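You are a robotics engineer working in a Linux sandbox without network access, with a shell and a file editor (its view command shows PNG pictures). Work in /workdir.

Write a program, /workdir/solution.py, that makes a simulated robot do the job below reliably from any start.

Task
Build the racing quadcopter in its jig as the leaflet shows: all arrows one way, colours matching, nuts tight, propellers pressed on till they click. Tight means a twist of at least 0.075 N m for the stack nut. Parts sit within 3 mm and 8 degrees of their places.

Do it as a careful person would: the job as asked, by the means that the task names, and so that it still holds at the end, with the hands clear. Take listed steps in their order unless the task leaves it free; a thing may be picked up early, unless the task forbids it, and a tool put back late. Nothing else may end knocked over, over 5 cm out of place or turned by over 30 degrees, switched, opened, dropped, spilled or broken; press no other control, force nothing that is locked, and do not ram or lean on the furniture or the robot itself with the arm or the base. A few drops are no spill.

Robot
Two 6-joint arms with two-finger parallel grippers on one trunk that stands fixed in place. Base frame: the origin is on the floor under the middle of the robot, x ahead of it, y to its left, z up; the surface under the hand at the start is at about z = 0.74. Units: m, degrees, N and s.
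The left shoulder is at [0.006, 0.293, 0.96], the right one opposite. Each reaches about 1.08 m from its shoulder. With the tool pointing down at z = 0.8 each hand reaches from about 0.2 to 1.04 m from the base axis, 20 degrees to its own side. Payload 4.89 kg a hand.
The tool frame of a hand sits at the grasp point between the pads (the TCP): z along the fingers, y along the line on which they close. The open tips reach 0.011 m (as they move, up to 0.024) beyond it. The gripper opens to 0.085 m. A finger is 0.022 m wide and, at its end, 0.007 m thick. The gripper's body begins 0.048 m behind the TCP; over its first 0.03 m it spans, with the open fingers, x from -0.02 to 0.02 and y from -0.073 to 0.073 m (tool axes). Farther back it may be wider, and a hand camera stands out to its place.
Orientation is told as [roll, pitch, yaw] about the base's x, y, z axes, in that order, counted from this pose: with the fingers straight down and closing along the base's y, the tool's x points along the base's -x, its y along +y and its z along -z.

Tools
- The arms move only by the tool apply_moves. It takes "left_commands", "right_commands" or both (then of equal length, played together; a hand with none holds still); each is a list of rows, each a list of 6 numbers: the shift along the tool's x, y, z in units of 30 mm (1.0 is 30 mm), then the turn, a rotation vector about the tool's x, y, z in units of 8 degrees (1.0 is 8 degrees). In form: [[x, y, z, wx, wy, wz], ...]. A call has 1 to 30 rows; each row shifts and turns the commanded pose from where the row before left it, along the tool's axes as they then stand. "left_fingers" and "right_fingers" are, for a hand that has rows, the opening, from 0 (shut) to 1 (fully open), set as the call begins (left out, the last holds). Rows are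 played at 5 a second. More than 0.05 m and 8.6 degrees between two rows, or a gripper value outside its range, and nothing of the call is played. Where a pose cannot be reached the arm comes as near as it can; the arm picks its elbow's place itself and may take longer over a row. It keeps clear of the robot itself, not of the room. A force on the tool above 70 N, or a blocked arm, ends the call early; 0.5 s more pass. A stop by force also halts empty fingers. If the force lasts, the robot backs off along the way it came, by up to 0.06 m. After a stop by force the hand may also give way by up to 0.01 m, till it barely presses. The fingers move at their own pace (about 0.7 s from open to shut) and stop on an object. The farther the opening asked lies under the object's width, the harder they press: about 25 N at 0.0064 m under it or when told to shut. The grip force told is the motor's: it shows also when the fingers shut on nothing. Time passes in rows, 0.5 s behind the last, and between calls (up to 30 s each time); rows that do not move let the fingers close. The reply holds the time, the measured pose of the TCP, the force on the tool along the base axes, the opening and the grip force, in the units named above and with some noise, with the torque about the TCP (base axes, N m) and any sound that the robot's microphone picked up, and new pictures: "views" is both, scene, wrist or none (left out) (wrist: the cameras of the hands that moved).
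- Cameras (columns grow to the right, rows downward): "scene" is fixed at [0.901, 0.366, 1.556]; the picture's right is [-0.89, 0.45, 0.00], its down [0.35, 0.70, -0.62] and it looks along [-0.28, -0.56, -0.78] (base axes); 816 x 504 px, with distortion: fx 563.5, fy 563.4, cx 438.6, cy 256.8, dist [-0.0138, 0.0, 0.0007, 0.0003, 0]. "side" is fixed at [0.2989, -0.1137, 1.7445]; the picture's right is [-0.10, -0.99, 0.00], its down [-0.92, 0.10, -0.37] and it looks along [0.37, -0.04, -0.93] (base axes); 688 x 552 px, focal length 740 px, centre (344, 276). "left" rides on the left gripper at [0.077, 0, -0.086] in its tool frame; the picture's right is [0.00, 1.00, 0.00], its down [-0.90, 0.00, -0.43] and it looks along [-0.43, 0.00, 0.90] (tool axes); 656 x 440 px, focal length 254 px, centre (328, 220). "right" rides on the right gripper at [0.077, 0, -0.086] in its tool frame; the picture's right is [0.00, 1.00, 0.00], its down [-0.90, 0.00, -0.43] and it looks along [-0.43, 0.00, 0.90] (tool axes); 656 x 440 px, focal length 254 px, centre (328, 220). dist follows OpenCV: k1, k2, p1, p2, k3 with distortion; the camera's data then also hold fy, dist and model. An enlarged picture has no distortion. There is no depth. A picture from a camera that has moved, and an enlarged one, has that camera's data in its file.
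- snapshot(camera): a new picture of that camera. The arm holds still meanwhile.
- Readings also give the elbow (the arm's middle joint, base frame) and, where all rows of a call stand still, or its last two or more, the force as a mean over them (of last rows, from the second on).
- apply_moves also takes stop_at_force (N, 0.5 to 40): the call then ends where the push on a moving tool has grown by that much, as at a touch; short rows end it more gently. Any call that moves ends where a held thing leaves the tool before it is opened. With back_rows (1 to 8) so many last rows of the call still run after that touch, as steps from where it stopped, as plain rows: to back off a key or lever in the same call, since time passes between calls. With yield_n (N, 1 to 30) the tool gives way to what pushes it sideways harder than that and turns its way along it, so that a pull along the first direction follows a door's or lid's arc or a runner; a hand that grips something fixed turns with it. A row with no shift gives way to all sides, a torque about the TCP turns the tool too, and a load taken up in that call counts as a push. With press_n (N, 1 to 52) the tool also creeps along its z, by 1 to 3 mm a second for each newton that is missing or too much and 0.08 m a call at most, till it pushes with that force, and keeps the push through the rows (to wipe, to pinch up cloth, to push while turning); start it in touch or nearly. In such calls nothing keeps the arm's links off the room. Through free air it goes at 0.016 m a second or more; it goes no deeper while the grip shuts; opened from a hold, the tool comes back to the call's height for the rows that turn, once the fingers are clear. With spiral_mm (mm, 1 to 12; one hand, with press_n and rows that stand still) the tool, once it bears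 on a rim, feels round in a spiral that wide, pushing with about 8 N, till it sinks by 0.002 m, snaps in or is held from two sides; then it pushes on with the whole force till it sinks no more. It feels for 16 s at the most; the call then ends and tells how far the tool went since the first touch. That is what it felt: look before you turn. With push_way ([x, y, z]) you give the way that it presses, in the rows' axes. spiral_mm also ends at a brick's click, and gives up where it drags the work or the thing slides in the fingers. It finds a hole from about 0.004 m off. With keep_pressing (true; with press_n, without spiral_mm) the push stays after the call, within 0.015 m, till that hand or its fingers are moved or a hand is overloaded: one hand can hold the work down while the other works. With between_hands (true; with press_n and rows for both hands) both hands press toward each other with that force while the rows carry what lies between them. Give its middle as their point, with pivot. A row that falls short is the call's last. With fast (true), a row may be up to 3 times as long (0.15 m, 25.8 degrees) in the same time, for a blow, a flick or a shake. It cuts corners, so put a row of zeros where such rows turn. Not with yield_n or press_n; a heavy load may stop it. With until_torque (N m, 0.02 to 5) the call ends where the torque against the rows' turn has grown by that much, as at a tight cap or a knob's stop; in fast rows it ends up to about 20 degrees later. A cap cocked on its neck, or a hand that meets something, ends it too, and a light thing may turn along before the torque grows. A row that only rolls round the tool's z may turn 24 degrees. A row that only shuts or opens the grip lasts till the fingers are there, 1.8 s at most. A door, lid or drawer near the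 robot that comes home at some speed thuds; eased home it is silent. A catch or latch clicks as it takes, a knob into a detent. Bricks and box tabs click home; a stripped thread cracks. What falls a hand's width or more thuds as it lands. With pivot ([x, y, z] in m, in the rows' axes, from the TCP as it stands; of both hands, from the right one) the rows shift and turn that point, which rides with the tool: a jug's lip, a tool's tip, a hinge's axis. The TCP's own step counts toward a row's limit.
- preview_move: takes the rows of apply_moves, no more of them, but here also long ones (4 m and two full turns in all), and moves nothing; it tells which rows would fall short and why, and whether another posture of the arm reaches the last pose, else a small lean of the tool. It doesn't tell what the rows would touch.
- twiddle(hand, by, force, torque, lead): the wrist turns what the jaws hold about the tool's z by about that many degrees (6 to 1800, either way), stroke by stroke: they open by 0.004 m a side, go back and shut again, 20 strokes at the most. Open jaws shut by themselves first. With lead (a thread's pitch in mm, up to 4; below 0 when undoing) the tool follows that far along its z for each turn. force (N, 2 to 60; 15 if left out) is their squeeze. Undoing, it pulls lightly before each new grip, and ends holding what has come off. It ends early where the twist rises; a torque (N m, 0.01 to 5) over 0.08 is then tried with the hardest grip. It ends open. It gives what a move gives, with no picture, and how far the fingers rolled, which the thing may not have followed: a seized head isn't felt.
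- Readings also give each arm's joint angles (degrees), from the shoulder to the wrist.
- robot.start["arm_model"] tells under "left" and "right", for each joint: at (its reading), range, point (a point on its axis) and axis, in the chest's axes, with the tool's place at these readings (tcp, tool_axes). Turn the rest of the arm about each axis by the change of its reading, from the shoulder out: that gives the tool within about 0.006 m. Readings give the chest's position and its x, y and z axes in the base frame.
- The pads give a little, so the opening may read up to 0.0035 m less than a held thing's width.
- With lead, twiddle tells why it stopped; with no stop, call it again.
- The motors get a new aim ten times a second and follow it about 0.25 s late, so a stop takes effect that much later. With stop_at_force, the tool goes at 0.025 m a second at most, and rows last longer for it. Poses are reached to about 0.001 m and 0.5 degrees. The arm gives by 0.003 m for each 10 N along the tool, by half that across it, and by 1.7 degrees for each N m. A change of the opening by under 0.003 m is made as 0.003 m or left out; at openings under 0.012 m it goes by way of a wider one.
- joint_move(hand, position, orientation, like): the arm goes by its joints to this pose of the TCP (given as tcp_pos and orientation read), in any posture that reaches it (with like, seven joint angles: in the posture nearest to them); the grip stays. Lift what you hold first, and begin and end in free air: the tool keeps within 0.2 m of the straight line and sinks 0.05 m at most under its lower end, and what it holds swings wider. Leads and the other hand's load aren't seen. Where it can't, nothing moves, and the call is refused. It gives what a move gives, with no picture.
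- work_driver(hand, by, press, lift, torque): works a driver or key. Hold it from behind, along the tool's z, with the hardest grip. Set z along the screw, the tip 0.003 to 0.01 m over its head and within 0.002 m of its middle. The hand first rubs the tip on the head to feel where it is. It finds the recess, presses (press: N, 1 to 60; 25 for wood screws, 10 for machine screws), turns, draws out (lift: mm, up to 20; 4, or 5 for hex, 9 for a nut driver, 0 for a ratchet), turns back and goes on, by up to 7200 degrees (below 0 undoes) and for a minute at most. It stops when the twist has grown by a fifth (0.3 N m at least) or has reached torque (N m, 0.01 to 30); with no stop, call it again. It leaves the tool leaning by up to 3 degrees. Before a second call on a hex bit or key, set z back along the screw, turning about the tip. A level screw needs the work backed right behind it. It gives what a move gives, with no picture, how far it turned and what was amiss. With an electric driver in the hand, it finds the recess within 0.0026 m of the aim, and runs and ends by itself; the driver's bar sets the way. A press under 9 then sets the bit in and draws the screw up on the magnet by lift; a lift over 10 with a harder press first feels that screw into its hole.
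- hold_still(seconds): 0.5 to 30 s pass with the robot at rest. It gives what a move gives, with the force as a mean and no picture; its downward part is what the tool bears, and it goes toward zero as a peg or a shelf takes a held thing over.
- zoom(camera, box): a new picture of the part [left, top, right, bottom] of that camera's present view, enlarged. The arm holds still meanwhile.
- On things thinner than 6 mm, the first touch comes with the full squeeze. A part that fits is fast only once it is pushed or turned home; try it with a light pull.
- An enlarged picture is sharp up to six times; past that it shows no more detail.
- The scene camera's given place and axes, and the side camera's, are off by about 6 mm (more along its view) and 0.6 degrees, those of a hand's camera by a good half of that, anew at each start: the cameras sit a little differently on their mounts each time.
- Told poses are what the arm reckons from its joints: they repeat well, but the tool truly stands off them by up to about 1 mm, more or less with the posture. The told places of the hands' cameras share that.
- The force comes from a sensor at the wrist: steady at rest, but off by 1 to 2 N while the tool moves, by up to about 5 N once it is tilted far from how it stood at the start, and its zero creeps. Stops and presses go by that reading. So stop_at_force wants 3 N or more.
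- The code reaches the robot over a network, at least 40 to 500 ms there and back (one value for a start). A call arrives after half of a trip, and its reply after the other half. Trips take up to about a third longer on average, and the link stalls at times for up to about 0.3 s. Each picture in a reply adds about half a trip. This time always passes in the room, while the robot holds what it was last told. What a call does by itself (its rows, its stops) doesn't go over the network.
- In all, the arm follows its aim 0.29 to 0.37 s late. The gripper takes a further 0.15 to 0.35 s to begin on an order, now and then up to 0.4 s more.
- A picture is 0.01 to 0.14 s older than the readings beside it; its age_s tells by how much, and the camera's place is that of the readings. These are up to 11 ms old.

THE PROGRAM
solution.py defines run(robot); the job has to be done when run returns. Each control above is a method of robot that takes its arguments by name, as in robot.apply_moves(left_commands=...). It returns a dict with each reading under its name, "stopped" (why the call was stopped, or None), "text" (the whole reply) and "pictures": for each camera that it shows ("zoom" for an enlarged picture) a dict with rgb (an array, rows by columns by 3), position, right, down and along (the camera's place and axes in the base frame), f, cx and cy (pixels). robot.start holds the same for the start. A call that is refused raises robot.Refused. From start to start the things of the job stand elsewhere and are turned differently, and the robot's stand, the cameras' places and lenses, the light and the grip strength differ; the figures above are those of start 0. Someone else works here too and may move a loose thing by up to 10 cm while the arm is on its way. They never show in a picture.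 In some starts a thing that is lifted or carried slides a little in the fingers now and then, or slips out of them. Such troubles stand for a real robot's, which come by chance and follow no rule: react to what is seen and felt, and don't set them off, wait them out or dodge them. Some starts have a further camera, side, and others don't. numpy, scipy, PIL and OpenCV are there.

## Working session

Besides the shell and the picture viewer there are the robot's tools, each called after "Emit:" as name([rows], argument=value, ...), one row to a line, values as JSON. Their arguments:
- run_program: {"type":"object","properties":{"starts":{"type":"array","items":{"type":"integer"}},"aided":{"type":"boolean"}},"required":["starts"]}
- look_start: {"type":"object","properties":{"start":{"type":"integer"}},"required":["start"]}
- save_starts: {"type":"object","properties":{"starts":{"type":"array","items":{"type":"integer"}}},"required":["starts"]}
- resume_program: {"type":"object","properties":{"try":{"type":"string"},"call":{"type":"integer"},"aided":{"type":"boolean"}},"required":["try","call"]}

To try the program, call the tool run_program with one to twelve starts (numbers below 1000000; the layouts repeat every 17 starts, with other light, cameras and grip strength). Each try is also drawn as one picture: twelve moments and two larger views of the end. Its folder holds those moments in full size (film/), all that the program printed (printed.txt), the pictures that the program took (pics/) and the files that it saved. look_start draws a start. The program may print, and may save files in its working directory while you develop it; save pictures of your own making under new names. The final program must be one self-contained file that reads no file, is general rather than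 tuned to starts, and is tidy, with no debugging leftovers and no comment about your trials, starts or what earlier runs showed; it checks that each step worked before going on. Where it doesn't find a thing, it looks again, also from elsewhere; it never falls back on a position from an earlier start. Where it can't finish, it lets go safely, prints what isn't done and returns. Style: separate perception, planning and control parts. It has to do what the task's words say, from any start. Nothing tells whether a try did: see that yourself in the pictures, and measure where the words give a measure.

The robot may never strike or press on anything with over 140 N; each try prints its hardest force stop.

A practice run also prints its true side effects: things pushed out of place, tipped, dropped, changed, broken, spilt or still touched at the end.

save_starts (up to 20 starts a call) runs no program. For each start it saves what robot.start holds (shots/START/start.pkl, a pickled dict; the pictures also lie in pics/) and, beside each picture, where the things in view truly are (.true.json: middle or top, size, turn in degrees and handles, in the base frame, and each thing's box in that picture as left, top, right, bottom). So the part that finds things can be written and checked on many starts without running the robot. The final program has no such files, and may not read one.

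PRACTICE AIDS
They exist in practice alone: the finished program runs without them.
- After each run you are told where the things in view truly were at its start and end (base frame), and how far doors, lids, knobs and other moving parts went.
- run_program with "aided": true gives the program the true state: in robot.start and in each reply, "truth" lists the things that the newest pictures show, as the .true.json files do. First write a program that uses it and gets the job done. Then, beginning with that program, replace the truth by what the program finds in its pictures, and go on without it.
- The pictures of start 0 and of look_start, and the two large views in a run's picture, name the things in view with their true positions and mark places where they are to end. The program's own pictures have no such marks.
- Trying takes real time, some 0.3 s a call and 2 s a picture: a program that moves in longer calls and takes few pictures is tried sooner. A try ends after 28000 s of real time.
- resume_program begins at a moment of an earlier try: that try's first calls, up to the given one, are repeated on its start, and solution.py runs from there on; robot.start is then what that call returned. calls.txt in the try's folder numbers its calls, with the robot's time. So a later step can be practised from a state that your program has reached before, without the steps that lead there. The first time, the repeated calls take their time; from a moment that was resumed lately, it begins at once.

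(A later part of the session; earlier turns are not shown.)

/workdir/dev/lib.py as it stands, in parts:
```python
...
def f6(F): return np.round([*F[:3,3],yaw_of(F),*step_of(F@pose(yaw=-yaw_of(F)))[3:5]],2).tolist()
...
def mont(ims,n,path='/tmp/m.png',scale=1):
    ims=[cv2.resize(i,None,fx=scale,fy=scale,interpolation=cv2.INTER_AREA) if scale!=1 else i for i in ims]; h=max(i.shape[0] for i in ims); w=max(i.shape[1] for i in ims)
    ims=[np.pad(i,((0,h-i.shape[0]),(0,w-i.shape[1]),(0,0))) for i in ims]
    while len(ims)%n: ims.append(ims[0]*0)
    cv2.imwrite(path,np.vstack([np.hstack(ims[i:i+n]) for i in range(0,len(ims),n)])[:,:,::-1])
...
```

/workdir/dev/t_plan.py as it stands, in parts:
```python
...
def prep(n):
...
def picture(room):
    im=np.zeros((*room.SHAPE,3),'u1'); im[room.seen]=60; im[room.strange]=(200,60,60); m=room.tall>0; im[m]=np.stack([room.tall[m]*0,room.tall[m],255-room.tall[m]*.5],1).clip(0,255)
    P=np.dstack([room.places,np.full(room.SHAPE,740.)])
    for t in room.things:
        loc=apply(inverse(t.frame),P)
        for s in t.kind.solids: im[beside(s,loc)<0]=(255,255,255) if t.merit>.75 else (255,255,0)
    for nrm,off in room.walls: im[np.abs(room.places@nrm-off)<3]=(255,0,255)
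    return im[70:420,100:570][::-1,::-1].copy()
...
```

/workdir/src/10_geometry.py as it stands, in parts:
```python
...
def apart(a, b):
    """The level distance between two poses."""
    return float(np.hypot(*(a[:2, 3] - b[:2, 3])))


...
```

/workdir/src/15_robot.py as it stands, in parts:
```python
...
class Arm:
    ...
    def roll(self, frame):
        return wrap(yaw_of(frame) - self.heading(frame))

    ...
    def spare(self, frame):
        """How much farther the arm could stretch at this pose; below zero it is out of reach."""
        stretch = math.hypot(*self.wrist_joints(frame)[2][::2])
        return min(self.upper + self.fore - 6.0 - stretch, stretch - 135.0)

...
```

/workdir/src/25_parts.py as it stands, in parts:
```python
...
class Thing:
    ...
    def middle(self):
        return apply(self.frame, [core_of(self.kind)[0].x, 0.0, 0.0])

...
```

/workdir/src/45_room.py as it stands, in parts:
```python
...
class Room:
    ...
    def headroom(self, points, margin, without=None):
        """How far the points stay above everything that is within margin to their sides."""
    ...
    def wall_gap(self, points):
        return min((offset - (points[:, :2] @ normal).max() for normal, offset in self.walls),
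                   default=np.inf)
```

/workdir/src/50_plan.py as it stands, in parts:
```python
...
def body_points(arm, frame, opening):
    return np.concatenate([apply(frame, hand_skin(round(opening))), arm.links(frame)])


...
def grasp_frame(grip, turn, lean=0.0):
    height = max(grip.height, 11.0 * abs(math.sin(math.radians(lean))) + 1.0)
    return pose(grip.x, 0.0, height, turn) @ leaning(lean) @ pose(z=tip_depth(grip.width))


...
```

```bash
cd /workdir && cat src/20_outline.py src/30_edges.py src/35_measure.py src/40_search.py
```

```text
# ======================================================================================
# Outlines: the edges of a thing that show in a picture
# ======================================================================================

LIGHTER, EITHER, DARKER = 1, 0, -1      # the inside of an edge, against its outside
NEAR, ALWAYS, FAR = 1, 0, -1            # on which side of the thing an edge shows
FAINT_EDGE = 0.025

Edges = namedtuple("Edges", "points tangents shade side")


def edges_of(points, tangents, shade, side):
    count = len(points)
    return Edges(np.asarray(points, float), unit(np.asarray(tangents, float)),
                 np.full(count, float(shade)), np.full(count, float(side)))


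def joined(pieces):
    return Edges(*(np.concatenate(column) for column in zip(*pieces)))


def line(start, end, shade=EITHER, side=ALWAYS, gap=2.0):
    """A straight edge, with the inside on its left."""
    start, end = np.asarray(start, float), np.asarray(end, float)
    count = max(2, round(np.linalg.norm(end - start) / gap))
    points = start + np.outer((np.arange(count) + 1.0) / (count + 1.0), end - start)
    return edges_of(points, np.tile(end - start, (count, 1)), shade, side)


def polygon(corners, z, shade=EITHER, side=ALWAYS, gap=2.0):
    return joined([line((*a, z), (*b, z), shade, side, gap)
                   for a, b in zip(corners, [*corners[1:], corners[0]])])


def rectangle(x0, x1, half_width, z, shade=EITHER, side=ALWAYS, gap=2.0, trim=0.0):
    y = half_width
    ends = [((x0 + trim, -y), (x1 - trim, -y)), ((x1, trim - y), (x1, y - trim)),
            ((x1 - trim, y), (x0 + trim, y)), ((x0, y - trim), (x0, trim - y))]
    return joined([line((*a, z), (*b, z), shade, side, gap) for a, b in ends])


def arrow(tail, neck, tip, shaft, head, z, shade, gap=1.5):
    return polygon([(tail, -shaft), (neck, -shaft), (neck, -head), (tip, 0), (neck, head),
                    (neck, shaft), (tail, shaft)], z, shade, gap=gap)


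def circle(x, y, z, radius, shade=EITHER, side=ALWAYS, count=20):
    turn = (np.arange(count) + 0.5) * 2 * np.pi / count
    c, s, zero = np.cos(turn), np.sin(turn), np.zeros(count)
    return edges_of(np.stack([x + radius * c, y + radius * s, z + zero], 1),
                    np.stack([-s, c, zero], 1), shade, side)


def moved(edges, frame):
    return edges._replace(points=apply(frame, edges.points),
                          tangents=edges.tangents @ frame[:3, :3].T)


def chain(corners, foot, top, gap=2.0):
    """The edges of an upright wall: its foot where it faces the camera, else its top."""
    return joined([line((*a, z), (*b, z), side=side, gap=gap)
                   for a, b in zip(corners, corners[1:]) for z, side in ((foot, NEAR), (top, FAR))])


class Outline:
    """Fixed edges, and upright rods (x, y, radius, foot, top) whose edges move with the view."""

    def __init__(self, pieces, rods=()):
        self.edges = joined(pieces)
        self.rods = list(rods)

    def seen(self, view, frame, blinds=()):
        """The edges that the view shows of a thing standing at frame."""
        eye = apply(inverse(frame), view.frame[:3, 3])
        pieces = [self.edges]
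        for x, y, radius, foot, top in self.rods:
            way = unit(np.array([eye[0] - x, eye[1] - y]))
            dx, dy = -way[1] * radius, way[0] * radius
            pieces.append(line((x + dx, y + dy, foot), (x + dx, y + dy, top), gap=1.0))
            pieces.append(line((x - dx, y - dy, top), (x - dx, y - dy, foot), gap=1.0))
        edges = joined(pieces)
        outward = np.cross(edges.tangents, [0.0, 0.0, 1.0])
        facing = (unit(eye - edges.points) * outward).sum(1)
        keep = (edges.side == ALWAYS) | (facing * edges.side > 0.05)
        keep &= view.shows(apply(frame, edges.points), blinds)
        return Edges(*(column[keep] for column in edges))
# ======================================================================================
# Perception: pictures, and fitting the parts' outlines to the edges in them
# ======================================================================================

class View:
    """A picture with its camera's pose and the boxes (the fingers) that hide things in it."""

    def __init__(self, picture, grasp_point, correction, opening, table_tint):
        left, _, right = np.linalg.svd(
            np.stack([picture["right"], picture["down"], picture["along"]], axis=1))
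        self.hand = pose(*grasp_point)
        self.hand[:3, :3] = left @ right @ CAMERA[:3, :3].T
        self.frame = self.hand @ CAMERA @ correction
        self.blinds = placed_boxes(self.hand, finger_boxes(opening + 1.0, grow=1.0))
        self.rgb = np.asarray(picture["rgb"])
        self.table_tint = table_tint
        self.f = float(picture["f"])
        self.centre = np.array([picture["cx"] - 0.5, picture["cy"] - 0.5])
        self._blurred = {}
        self._fields = {}

    def blurred(self, sigma):
        sigma = 0.7 * 2.0 ** max(0, round(math.log2(sigma / 0.7)))
        if sigma not in self._blurred:
            self._blurred[sigma] = cv2.GaussianBlur(self.rgb.astype(np.float32), (0, 0), sigma)
        return self._blurred[sigma]

    def field(self, sigma):
        sigma = 0.7 * 2.0 ** max(0, round(math.log2(sigma / 0.7)))
        if sigma not in self._fields:
            self._fields[sigma] = edge_field(self, sigma)
        return self._fields[sigma]

    def pixels(self, in_camera):
        return self.centre + self.f * in_camera[..., :2] / np.maximum(in_camera[..., 2:], 1.0)

    def project(self, points):
        return self.pixels(apply(inverse(self.frame), points))

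    def on_level(self, pixels, z):
        """Where the rays through these pixels meet the level z."""
        flat = (np.asarray(pixels, float) - self.centre) / self.f
        rays = np.concatenate([flat, np.ones_like(flat[..., :1])], -1) @ self.frame[:3, :3].T
        eye = self.frame[:3, 3]
        return eye + rays * ((z - eye[2]) / np.minimum(rays[..., 2:], -1e-3))

    def density(self, point):
        """Pixels for each mm at this point."""
        return self.f / max(apply(inverse(self.frame), point)[2], 1.0)

    def shows(self, points, blinds=(), border=3.0):
        height, width = self.rgb.shape[:2]
        uv = self.project(points)
        shown = ((uv > border) & (uv < [width - 1 - border, height - 1 - border])).all(-1)
        for frame, half in (*self.blinds, *blinds):
            local = inverse(frame)
            eye = apply(local, self.frame[:3, 3])
            rays = apply(local, points) - eye
            rays[np.abs(rays) < 1e-6] = 1e-6
            first, second = (-half - eye) / rays, (half - eye) / rays
            enter = np.minimum(first, second).max(-1)
            leave = np.maximum(first, second).min(-1)
            shown &= ~((enter < leave) & (enter < 1.0) & (leave > 0.0))
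        return shown

    def sample(self, pixels, sigma=0.7):
        flat = np.asarray(pixels, np.float32).reshape(-1, 2)
        rows = -(-len(flat) // 1024)
        grid = np.zeros((rows * 1024, 2), np.float32)
        grid[:len(flat)] = flat
        colours = cv2.remap(self.blurred(sigma), grid.reshape(rows, 1024, 2), None,
                            cv2.INTER_LINEAR, borderMode=cv2.BORDER_REPLICATE)
        return colours.reshape(-1, 3)[:len(flat)].reshape(*np.shape(pixels)[:-1], 3)


def edge_strength(inner, outer, shade):
    """The contrast between the colours on an edge's two sides; shade tells the lighter side."""
    level = 0.5 * (inner + outer).mean(-1) + 25.0
    change = (inner - outer) / level[..., None]
    light = change.mean(-1)
    tint = inner / (inner.mean(-1, keepdims=True) + 12.0) \
        - outer / (outer.mean(-1, keepdims=True) + 12.0)
    strength = np.sqrt(light ** 2 + 0.5 * (tint ** 2).sum(-1))
    return np.where(light * shade < 0, 0.0, strength)


def seek_edges(view, pixels, normals, shade, reach):
    """For each pixel, how far along its normal the best edge lies, and how strong that is."""
    step = max(0.75, reach / 7.0)
    count = max(3, math.ceil(reach / step))
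    offsets = step * np.arange(-count - 2, count + 3)
    tangents = normals[:, ::-1] * [1, -1]
    line = pixels[:, None] + offsets[None, :, None] * normals[:, None]
    profile = sum(view.sample(line + along * step * tangents[:, None], step)
                  for along in (-3.0, -1.5, 0.0, 1.5, 3.0)) / 5.0
    strength = edge_strength(profile[:, :-2], profile[:, 2:], shade[:, None])
    before, middle, after = strength[:, :-2], strength[:, 1:-1], strength[:, 2:]
    offsets = offsets[2:-2]
    merit = np.sqrt(middle) * (1.0 - 0.5 * (offsets / offsets[-1]) ** 2)
    best = np.where((middle >= before) & (middle >= after), merit, 0.0).argmax(1)
    rows = np.arange(len(pixels))
    a, b, c = before[rows, best], middle[rows, best], after[rows, best]
    peak = (b >= a) & (b >= c)
    between = np.where(peak, 0.5 * (c - a) / np.maximum(2 * b - a - c, 1e-6), 0.0)
    return offsets[best] + step * between, np.where(peak, b, 0.0)


def image_edges(view, edges, frame):
    """The pixels and outward normals of edges that stand at frame in the camera's axes."""
    points = apply(frame, edges.points)
    pixels = view.pixels(points)
    tangents = unit(view.pixels(points + 0.1 * edges.tangents @ frame[:3, :3].T) - pixels)
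    return pixels, tangents[:, ::-1] * [-1, 1]


Sighting = namedtuple("Sighting", "view outline blinds")


def fit_edges(sightings, frames, spread, reaches):
    """Finds the parameters with which each sighting's outline lies on its picture's edges.

    frames(parameters) gives each outline's pose in its camera's axes. The parameters are
    expected within spread of zero; reaches are the widths of the search, round by round (mm).
    Returns the parameters, their deviations, and the share of the outlines that met an edge."""
    spread = np.asarray(spread, float)
    values = np.zeros(len(spread))
    deviation, share = spread, 0.0
    for reach in reaches:
        now = frames(values)
        varied = [frames(values + 1e-3 * row) for row in np.eye(len(values))]
        slopes, gaps, trust, fine = [], [], [], []
        for index, (view, outline, blinds) in enumerate(sightings):
            edges = outline.seen(view, view.frame @ now[index], blinds)
            if len(edges.points) < 4:
                continue
            pixels, normals = image_edges(view, edges, now[index])
            density = view.f / np.median(apply(now[index], edges.points)[:, 2])
            gap, strength = seek_edges(view, pixels, normals, edges.shade, reach * density)
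            slope = [((view.pixels(apply(other[index], edges.points)) - pixels) * normals).sum(1)
                     for other in varied]
            slopes.append(np.stack(slope, 1) / 1e-3 / density)
            gaps.append(gap / density)
            trust.append(np.clip((strength - FAINT_EDGE) / (3 * FAINT_EDGE), 0.0, 1.0))
            fine.append(np.full(len(gap), max(0.08, 0.5 / density)))
        if not gaps:
            return values, spread, 0.0
        slopes, gaps, trust, fine = map(np.concatenate, (slopes, gaps, trust, fine))
        change = np.zeros(len(values))
        for scale in (0.6, 0.4, 0.25, 0.15, 0.15):
            noise = np.maximum(scale * reach, fine)
            weight = trust / (1.0 + ((gaps - slopes @ change) / noise) ** 2) ** 2 / noise ** 2 / 3
            normal = slopes.T @ (slopes * weight[:, None]) + np.diag(spread ** -2.0)
            change = np.linalg.solve(normal, slopes.T @ (weight * gaps) - values / spread ** 2)
        values = values + change
        deviation = np.sqrt(np.diag(np.linalg.inv(normal)))
        share = float(np.mean((np.abs(gaps - slopes @ change) < 3.2 * fine) & (trust > 0.1)))
    return values, deviation, share
# ======================================================================================
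# Perception: measuring a thing's pose, and calibrating a hand's camera
# ======================================================================================

Fit = namedtuple("Fit", "frame share deviation")


def refine(views, outline, frame, spread, reaches, blinds=(), about=(0.0, 0.0, 0.0)):
    """Fits an outline near frame. spread is how far each of the six nudges may go about a point."""
    free = np.flatnonzero(spread)
    centre = pose(*about)
    starts = [inverse(view.frame) @ frame @ centre for view in views]

    def change(values):
        step = np.zeros(6)
        step[free] = values
        return nudge(step) @ inverse(centre)

    def frames(values):
        step = change(values)
        return [start @ step for start in starts]

    values, deviation, share = fit_edges([Sighting(view, outline, blinds) for view in views],
                                         frames, np.asarray(spread, float)[free], reaches)
    deviations = np.zeros(6)
    deviations[free] = deviation
    return Fit(frame @ centre @ change(values), share, deviations)


def calibrate(views, jig_frame):
    """Fits the camera's true place on its hand, and the jig's pose, to several views of the jig."""
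    def jig_at(values):
        return jig_frame @ pose(*values[6:])

    def frames(values):
        return [inverse(view.hand @ CAMERA @ nudge(values[:6])) @ jig_at(values) for view in views]

    sightings = [Sighting(view, JIG.outline, ()) for view in views]
    spread = [5, 5, 5, 0.7, 0.7, 0.7, 8, 8, 0.01, 2]
    values, _, share = fit_edges(sightings, frames, spread, (9, 7, 5, 3, 2, 1.2, 0.8, 0.6))
    return nudge(values[:6]), jig_at(values), share
# ======================================================================================
# Perception: colours, and searching a picture for the parts
# ======================================================================================

SHADOW_TINT = np.array([0.1, -0.3])         # how far a shadow shifts the table's tint
LEAST_MERIT = 0.55
GREY_TINT = np.array([-0.14, 0.23])         # the tint of grey, against the table's


def tint_of(colours):
    """Red and blue against green, which hardly changes with the brightness."""
    logs = np.log(np.asarray(colours, np.float32) + 6.0)
    return logs[..., [0, 2]] - logs[..., [1]]


def commonest_tint(views):
    tints = np.concatenate([tint_of(view.blurred(1.4)[::4, ::4]).reshape(-1, 2) for view in views])
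    tint = np.median(tints, axis=0)
    for width in (0.2, 0.1, 0.07, 0.07):
        tint = tints[np.linalg.norm(tints - tint, axis=1) < width].mean(0)
    return tint


def bare_table(view):
    """Which pixels show the bare table."""
    colours = view.blurred(1.4)
    tint = tint_of(colours) - view.table_tint
    shade = np.clip(tint @ SHADOW_TINT / (SHADOW_TINT @ SHADOW_TINT), 0.0, 1.0)
    like = np.linalg.norm(tint - shade[..., None] * SHADOW_TINT, axis=-1) < 0.11
    light = np.log(colours.mean(-1) + 6.0)
    weight = like.astype(np.float32) + 1e-4
    usual = cv2.blur(light * weight, (61, 61)) / cv2.blur(weight, (61, 61))
    return like & (light - usual < 0.25) & (light - usual > -0.7)


def edge_field(view, sigma):
    """For each pixel the edge there, as a vector at twice the angle of the edge's normal."""
    colours = view.blurred(sigma)
    layers = np.dstack([np.log(colours.mean(-1) + 25.0), 0.6 * tint_of(colours + 10.0)])
    dy, dx = np.gradient(layers * sigma, axis=(0, 1))
    field = np.dstack([(dx * dx - dy * dy).sum(-1), 2 * (dx * dy).sum(-1)])
    field /= (dx * dx + dy * dy).sum(-1, keepdims=True) + 0.04 ** 2
    return cv2.GaussianBlur(field, (0, 0), sigma)


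def paint_of(view, kind, frame):
    """The tint of a thing's core, against grey."""
    core, radius = core_of(kind)
    turns = np.arange(60) * 2.4
    spokes = 0.85 * radius * np.sqrt(np.linspace(0.1, 1.0, 60))
    points = apply(frame, np.stack([core.x + spokes * np.cos(turns), spokes * np.sin(turns),
                                    np.full(60, core.top)], 1))
    tints = tint_of(view.sample(view.project(points)))
    return np.median(tints, axis=0) - view.table_tint - GREY_TINT


def paint_error(tint, colour):
    """How far a tint lies from a paint, which a highlight may have paled."""
    full = np.array(PAINTS[colour])
    return float(np.linalg.norm(tint - full * np.clip(tint @ full / (full @ full), 0.15, 1.0)))


def blobs(view, ground, level):
    """The largest circles that fit into what is not ground: their centres on a level, and radii."""
    height, width = ground.shape
    corners = view.on_level([(0, 0), (width, 0), (0, height), (width, height)], level)[:, :2]
    low = np.maximum(corners.min(0), view.frame[:2, 3] - 600.0)
    high = np.minimum(corners.max(0), view.frame[:2, 3] + 600.0)
    xs, ys = np.meshgrid(*(np.arange(a, b, 0.8) for a, b in zip(low, high)))
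    points = np.dstack([xs, ys, np.full_like(xs, level)])
    covered = cv2.remap((~ground).astype(np.uint8), view.project(points).astype(np.float32), None,
                        cv2.INTER_NEAREST)
    count, holes, sizes, _ = cv2.connectedComponentsWithStats(1 - covered)
    covered[(sizes[:, cv2.CC_STAT_AREA] < 400)[holes]] = 1
    room = cv2.GaussianBlur(cv2.distanceTransform(covered, cv2.DIST_L2, 5) * 0.8, (0, 0), 1.0)
    peaks = (room >= cv2.dilate(room, np.ones((9, 9)))) & (room > 3.5)
    circles = []
    for radius, point in sorted(zip(room[peaks], points[peaks]), key=lambda peak: -peak[0]):
        if all(np.linalg.norm(point - other) > 0.5 * size for other, size in circles):
            circles.append((point, float(radius)))
    return circles


def likely_frames(view, field, kind, middle, level):
    """The poses on a level, with the core near middle, at which the outline best meets edges."""
    core, radius = core_of(kind)
    edges = kind.outline.edges
    chosen = np.flatnonzero(edges.side != NEAR)
    chosen = chosen[np.linspace(0, len(chosen) - 1, min(len(chosen), 90)).astype(int)]
    points, tangents = edges.points[chosen] - [core.x, 0, 0], edges.tangents[chosen]
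    stride = max(1.5, radius / 40.0)
    count = math.ceil(math.radians(kind.symmetry) * np.hypot(*points.T[:2]).max() / (2 * stride))
    yaws = np.linspace(0.0, kind.symmetry, max(count, 1), endpoint=False)
    steps = stride * np.arange(-2 - radius // 12, 3 + radius // 12)
    shifts = np.array([(x, y, 0.0) for x in steps for y in steps])
    centre = np.array([middle[0], middle[1], level])
    pixel_shifts = view.project(centre + shifts) - view.project(centre)
    scores = []
    for yaw in yaws:
        frame = inverse(view.frame) @ pose(*centre, yaw)
        pixels, normals = image_edges(view, Edges(points, tangents, None, None), frame)
        wanted = np.stack([normals[:, 0] ** 2 - normals[:, 1] ** 2, 2 * normals.prod(1)], 1)
        seen = cv2.remap(field, (pixels + pixel_shifts[:, None]).astype(np.float32), None,
                         cv2.INTER_LINEAR)
        scores.append((seen * wanted).sum(-1).mean(-1))
    scores = np.array(scores)
    best = scores.max(1)
    peaks = np.flatnonzero((best >= np.roll(best, 1)) & (best >= np.roll(best, -1))
                           & (best > max(0.2, 0.7 * best.max())))
    return [pose(*(centre + shifts[scores[index].argmax()]), yaws[index]) @ pose(-core.x)
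            for index in sorted(peaks, key=lambda index: -best[index])[:4]]


def matches(view, kind, point, size, level):
    """The ways in which a thing of this kind may make up a blob."""
    core, radius = core_of(kind)
    middle = view.on_level(view.project(point), level + (core.foot + core.top) / 2)
    tint = paint_of(view, kind, pose(middle[0] - core.x, middle[1], level))
    if not 0.75 * radius < size < 1.2 * radius + 4.0 or paint_error(tint, kind.colour) > 0.3:
        return
    field = view.field(max(1.0, radius / 60.0) * view.density(point))
    for frame in likely_frames(view, field, kind, middle, level):
        if view.shows(apply(frame, kind.outline.edges.points)).mean() > 0.7:
            fit = refine([view], kind.outline, frame, [4, 4, 1.5, 0, 0, 4 if kind.symmetry else 0],
                         (radius / 20 + 2.5, 2.0, 1.6, 1.6), about=(core.x, 0, 0))
            tint = paint_of(view, kind, fit.frame)
            yield Thing(kind, levelled(fit.frame, level),
                        fit.share - 1.5 * paint_error(tint, kind.colour), tint)


def search(view, kinds, level, ground):
    """The things of these kinds that stand upright on a level; ground marks its bare pixels."""
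    found = []
    for point, size in blobs(view, ground, level + 6.0):
        if not any(thing.covers(point) for thing in found):
            tried = [thing for kind in kinds for thing in matches(view, kind, point, size, level)]
            best = max(tried, key=lambda thing: thing.merit, default=None)
            if best is not None and best.merit > LEAST_MERIT:
                found.append(best)
    return found


def silhouettes(view, things, margin):
    """Which pixels the things cover."""
    mask = np.zeros(view.rgb.shape[:2], np.uint8)
    for thing in things:
        for corners in thing.extent(margin).reshape(-1, 8, 3):
            if apply(inverse(view.frame), corners)[:, 2].min() > 10.0:
                cv2.fillConvexPoly(mask, cv2.convexHull(view.project(corners).astype(np.int32)), 1)
    return mask > 0
```

```bash
cd /workdir && cat dev/trace.py dev/lib.py dev/t_plan.py dev/build.py
```

```text
import pickle as _pk, time as _tm, os as _os
_TF=open('trace.txt','w')
def _tr(*a): print(*a,file=_TF,flush=True)
_LOG=[]; _call=Link.call; _H={}; _hi=Hand.__init__
def _hinit(self,link,side,room): _hi(self,link,side,room); _H[side]=self
Hand.__init__=_hinit
_X=0; _N=[0]
def _traced(self,name,**a):
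    r=_call(self,name,**a); _N[0]+=1
    h='left' if ('left_commands' in a or a.get('camera')=='left' or a.get('hand')=='left') else 'right'
    if name in('zoom','snapshot'):
        p=list(r['pictures'].values())[0]
        _LOG.append(dict(n=_N[0],side=h,pic={k:v for k,v in p.items() if k!='rgb'},png=cv2.imencode('.png',p['rgb'])[1],width=_H[h].width,correction=_H[h].correction.copy(),table_tint=_H[h].table_tint,read={k:v for k,v in self.readings.items() if k not in('pictures','arm_model','text')}))
        _tr(f'  #{_N[0]} pic{len(_LOG)-1} {h} f={p["f"]}')
    else:
        H=_H[h]; P=H.pose
        std=('time','left_','right_','chest','left joints','right joints')
        extra=[l for l in r['text'].splitlines() if not l.startswith(std)]
        o={k:v for k,v in a.items() if not k.endswith('commands')}
        _tr(f'  #{_N[0]} t={r.get("time")} {name[:5]} {h[0]} {len(a.get(h+"_commands",[]))} {({k:(round(v,3) if isinstance(v,float) else v) for k,v in o.items()}) or ""} p={np.round(P[:3,3],1).tolist()} o={H.reading("orientation")} F={H.reading("contact_force")} w={H.width:.1f} g={H.reading("grasp_force")}',*([x[:110] for x in extra]))
    return r
Link.call=_traced
def _save(): _pk.dump(_LOG,open('log.pkl','wb'))
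def f6(F): return np.round([*F[:3,3],yaw_of(F),*step_of(F@pose(yaw=-yaw_of(F)))[3:5]],2).tolist()
def note(tag,name,F=None,fit=None):
    _tr(tag,name,f6(F) if isinstance(F,np.ndarray) and F.shape==(4,4) else F,*([f'share {fit.share:.2f}',np.round(fit.deviation,2).tolist()] if fit else []))
_run=run
def run(robot):
    t0=_tm.time()
    try: _run(robot)
    finally: _save(); _tr('real',round(_tm.time()-t0))
"""exec(open('dev/lib.py').read()) gives the whole library plus picture helpers."""
import glob as _g, pickle, json, sys, time
for _f in sorted(_g.glob('/workdir/src/*.py')): exec(compile(open(_f).read(),_f,'exec'))
np.set_printoptions(suppress=True,linewidth=170,precision=2)
def f6(F): return np.round([*F[:3,3],yaw_of(F),*step_of(F@pose(yaw=-yaw_of(F)))[3:5]],2).tolist()
def gam(im,g=.6): return (255*(im/255.)**g).astype('u1')
def mont(ims,n,path='/tmp/m.png',scale=1):
    ims=[cv2.resize(i,None,fx=scale,fy=scale,interpolation=cv2.INTER_AREA) if scale!=1 else i for i in ims]; h=max(i.shape[0] for i in ims); w=max(i.shape[1] for i in ims)
    ims=[np.pad(i,((0,h-i.shape[0]),(0,w-i.shape[1]),(0,0))) for i in ims]
    while len(ims)%n: ims.append(ims[0]*0)
    cv2.imwrite(path,np.vstack([np.hstack(ims[i:i+n]) for i in range(0,len(ims),n)])[:,:,::-1])
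def loadlog(run):
    L=pickle.load(open((_g.glob(f'/workdir/runs/{run}/log.pkl')+_g.glob(f'/workdir/runs/{run}*/log.pkl'))[0],'rb'))
    for l in L:
        if 'png' in l: l['pic']['rgb']=cv2.imdecode(l['png'],1)
    return L
def view_of(l,corr=None):
    s=l.get('side','right')
    return View(l['pic'],1000*np.array(l['read'][s+'_tcp_pos']),l.get('correction',np.eye(4)) if corr is None else corr,1000*l['read'][s+'_grip_width'],l.get('table_tint'))
def draw(view,outline,F,im=None,col=(0,255,0),blinds=()):
    if im is None: im=gam(view.rgb,.7)
    e=outline.seen(view,F,blinds)
    for u in view.project(apply(F,e.points)):
        i,j=int(round(u[1])),int(round(u[0])); im[i:i+2,j]=col; im[i,j:j+2]=col
    return im
def ortho(v,F,hx,hy,res,grid=10):
    X,Y=np.meshgrid(np.arange(-hx,hx,res),np.arange(hy,-hy,-res))
    uv=v.project(apply(F,np.stack([X,Y,X*0],-1))).astype('f4')
    im=gam(cv2.remap(v.rgb,uv,None,cv2.INTER_LINEAR),.7)
    if grid:
        o=im.copy()
        for x in np.arange(-(hx//grid)*grid,hx,grid): o[:,min(int(round((x+hx)/res)),o.shape[1]-1)]=(255,255,0) if x==0 else (0,255,255)
        for y in np.arange(-(hy//grid)*grid,hy,grid): o[min(int(round((hy-y)/res)),o.shape[0]-1)]=(255,255,0) if y==0 else (0,255,255)
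        im=(0.7*im+0.3*o).astype('u1')
    return im
def truth(n):
    out=[]
    for f in _g.glob(f'/workdir/shots/{n%17}/**/*.true.json',recursive=True):
        for t in json.load(open(f))['things']:
            if not any(o['name']==t['name'] and o['centre']==t['centre'] for o in out): out.append(t)
    return out
def note(*a): pass
"""Planner check on the run-016 surveys (leaflet taken as a wedge beside the jig)."""
exec(open('/workdir/dev/lib.py').read())
import multiprocessing as mp, os
cv2.setNumThreads(1)
def prep(n):
    L=loadlog(f'016_start{n}'); V=[view_of(l) for l in L]
    tr,tl=commonest_tint(V[:6]),commonest_tint(V[11:14])
    for i,v in enumerate(V): v.table_tint=tr if i<11 else tl
    J=search(V[8],[JIG],740.,bare_table(V[8]))[0]
    cr,Jr,sr=calibrate(V[6:11],J.frame); cl,Jl,sl=calibrate(V[14:19],Jr)
    V=[view_of(l,cr if i<11 else cl) for i,l in enumerate(L)]
    for i,v in enumerate(V): v.table_tint=tr if i<11 else tl
    room=Room(740.); J.frame=Jr; J.fixed=True; room.things.append(J)
    if n in (3,7,11):
        W=[view_of(l) for l in loadlog(f'018_start{n}')]
        for w in W: w.table_tint=commonest_tint([w])
        for a in (0,2,10): room.add_relief(W[a],W[a+1])
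    else:
        nrm=np.array([math.cos(math.radians(-103)),math.sin(math.radians(-103))]); room.walls.append((nrm,Jr[:2,3]@nrm+553))
    room.update([V[i] for i in (0,1,2,3,4,5,11,12,13)])
    s=pickle.load(open(f'/workdir/shots/{n}/start.pkl','rb'))
    return room,J,[Arm(s['arm_model'][k],s['chest position']) for k in('right','left')]
def picture(room):
    im=np.zeros((*room.SHAPE,3),'u1'); im[room.seen]=60; im[room.strange]=(200,60,60); m=room.tall>0; im[m]=np.stack([room.tall[m]*0,room.tall[m],255-room.tall[m]*.5],1).clip(0,255)
    P=np.dstack([room.places,np.full(room.SHAPE,740.)])
    for t in room.things:
        loc=apply(inverse(t.frame),P)
        for s in t.kind.solids: im[beside(s,loc)<0]=(255,255,255) if t.merit>.75 else (255,255,0)
    for nrm,off in room.walls: im[np.abs(room.places@nrm-off)<3]=(255,0,255)
    return im[70:420,100:570][::-1,::-1].copy()
def one(n):
    room,J,arms=prep(n); im=picture(room); seats=leaflet_seats(); fitted={}; out=f'{n}:'; t0=time.time()
    for i,seat in enumerate(seats):
        place=(J if seat.carrier is None else fitted[seat.carrier]).frame@seat.frame
        things=sorted([t for t in room.things if t.kind is seat.kind and not t.fixed],key=lambda t:(t.merit<.73,apart(t.frame,J.frame)))
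        things=[t for t in things if t.merit>=.73] or things
        if not things: out+=f' [{i} none]'; t=Thing(seat.kind,place); room.things.append(t); g=None
        else:
          for t in things:
            g=plan_fitting(room,arms[0],t,t.frame,place)
            if g: break
          else:
            for t in things:
                sh=plan_shift(room,arms,t,place)
                if sh: out+=f' [{i} shift {np.round(t.middle[:2])} {"RL"[sh[0] is arms[1]]} lean{tilt_of(sh[1]):.0f} d{np.hypot(*(apply(sh[2],[t.kind.grip.x,0,0])-t.middle)[:2]):.0f}]'; break
            else: out+=f' [{i} {seat.kind.name} FAIL {np.round(t.middle[:2])}]'
        t.frame=place@pose(yaw=g.turn if g else 0); t.fixed=True; fitted[i]=t
    return out+f' t{time.time()-t0:.0f}',im
if __name__=='__main__':
    with mp.Pool(2) as p: R=p.map(one,range(1,13))
    for s,_ in R: print(s)
    mont([im for _,im in R],4,scale=.8)
import glob,sys,os
os.chdir('/workdir')
extra=sys.argv[1:]
files=sorted(glob.glob('src/*.py'))
s='\n\n'.join(open(f).read() for f in files+extra)
import re
if not extra: s=re.sub(r'(?m)^ *note\(.*\n','',s)
open('solution.py','w').write(s)
compile(s,'solution.py','exec')
print('built',len(s.splitlines()),'lines')
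import symtable,builtins,ast
top=symtable.symtable(s,'solution.py','exec')
known={x.get_name() for x in top.get_symbols() if x.is_assigned() or x.is_imported() or x.is_namespace()}|set(dir(builtins))
used=set()
def walk(t):
    for x in t.get_symbols():
        if x.is_global() and x.is_referenced():
            used.add(x.get_name())
            if x.get_name() not in known: print('UNDEFINED',x.get_name(),'in',t.get_name())
    for c in t.get_children(): walk(c)
walk(top)
tree=ast.parse(s)
attrs={n.attr for n in ast.walk(tree) if isinstance(n,ast.Attribute)}
if not extra:
    print('unused:',[x.get_name() for x in top.get_symbols() if x.get_name() not in used and x.get_name()!='run' and not x.is_referenced()],
      [m.name for c in tree.body if isinstance(c,ast.ClassDef) for m in c.body if isinstance(m,ast.FunctionDef) and m.name not in attrs and not m.name.startswith('__')])
```

```bash
cd /workdir && cat > /tmp/t1.py <<'E'
exec(open('/workdir/dev/t_plan.py').read().split("if __name__")[0])
room,J,arms=prep(1)
t=min(room.things,key=lambda t:np.hypot(*(t.middle[:2]-[597,-601])))
print(t.kind.name,f6(t.frame),room.walls)
for turn in (0,180):
  for lean in (0,15,-15,30,-30):
    F=t.frame@grasp_frame(t.kind.grip,turn,lean); P=body_points(arms[0],F,24)
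    print(turn,lean,round(arms[0].spare(F)),round(arms[0].roll(F)),round(room.wall_gap(P)),[round(room.headroom(P,m,t),1) for m in (6,2.5,1.2)])
for o in room.things:
    if apart(o.frame,t.frame)<170: print(o.kind.name,f6(o.frame),round(o.merit,2))
im=picture(room); mont([im],1,scale=2)
E
OMP_NUM_THREADS=1 python3 /tmp/t1.py
```

```text
blue propeller [597.03, -600.51, 740.0, 140.89, 0.0, 0.0] [(array([-0.22, -0.97]), np.float64(568.9255606827958))]
0 0 318 173 -24 [2.9, 2.9, 2.9]
0 15 253 172 2 [1.3, 1.3, 1.3]
0 -15 286 174 -54 [1.3, 1.3, 1.3]
0 30 203 171 25 [1.3, 1.3, 1.3]
0 -30 214 174 -84 [1.3, 1.3, 1.3]
180 0 318 -7 -24 [2.9, 2.9, 2.9]
180 15 286 -6 -54 [1.3, 1.3, 1.3]
180 -15 253 -8 2 [1.3, 1.3, 1.3]
180 30 214 -6 -84 [1.3, 1.3, 1.3]
180 -30 203 -9 25 [1.3, 1.3, 1.3]
red propeller [559.94, -455.49, 740.0, 105.64, 0.0, 0.0] 0.98
blue propeller [597.03, -600.51, 740.0, 140.89, 0.0, 0.0] 0.9
```

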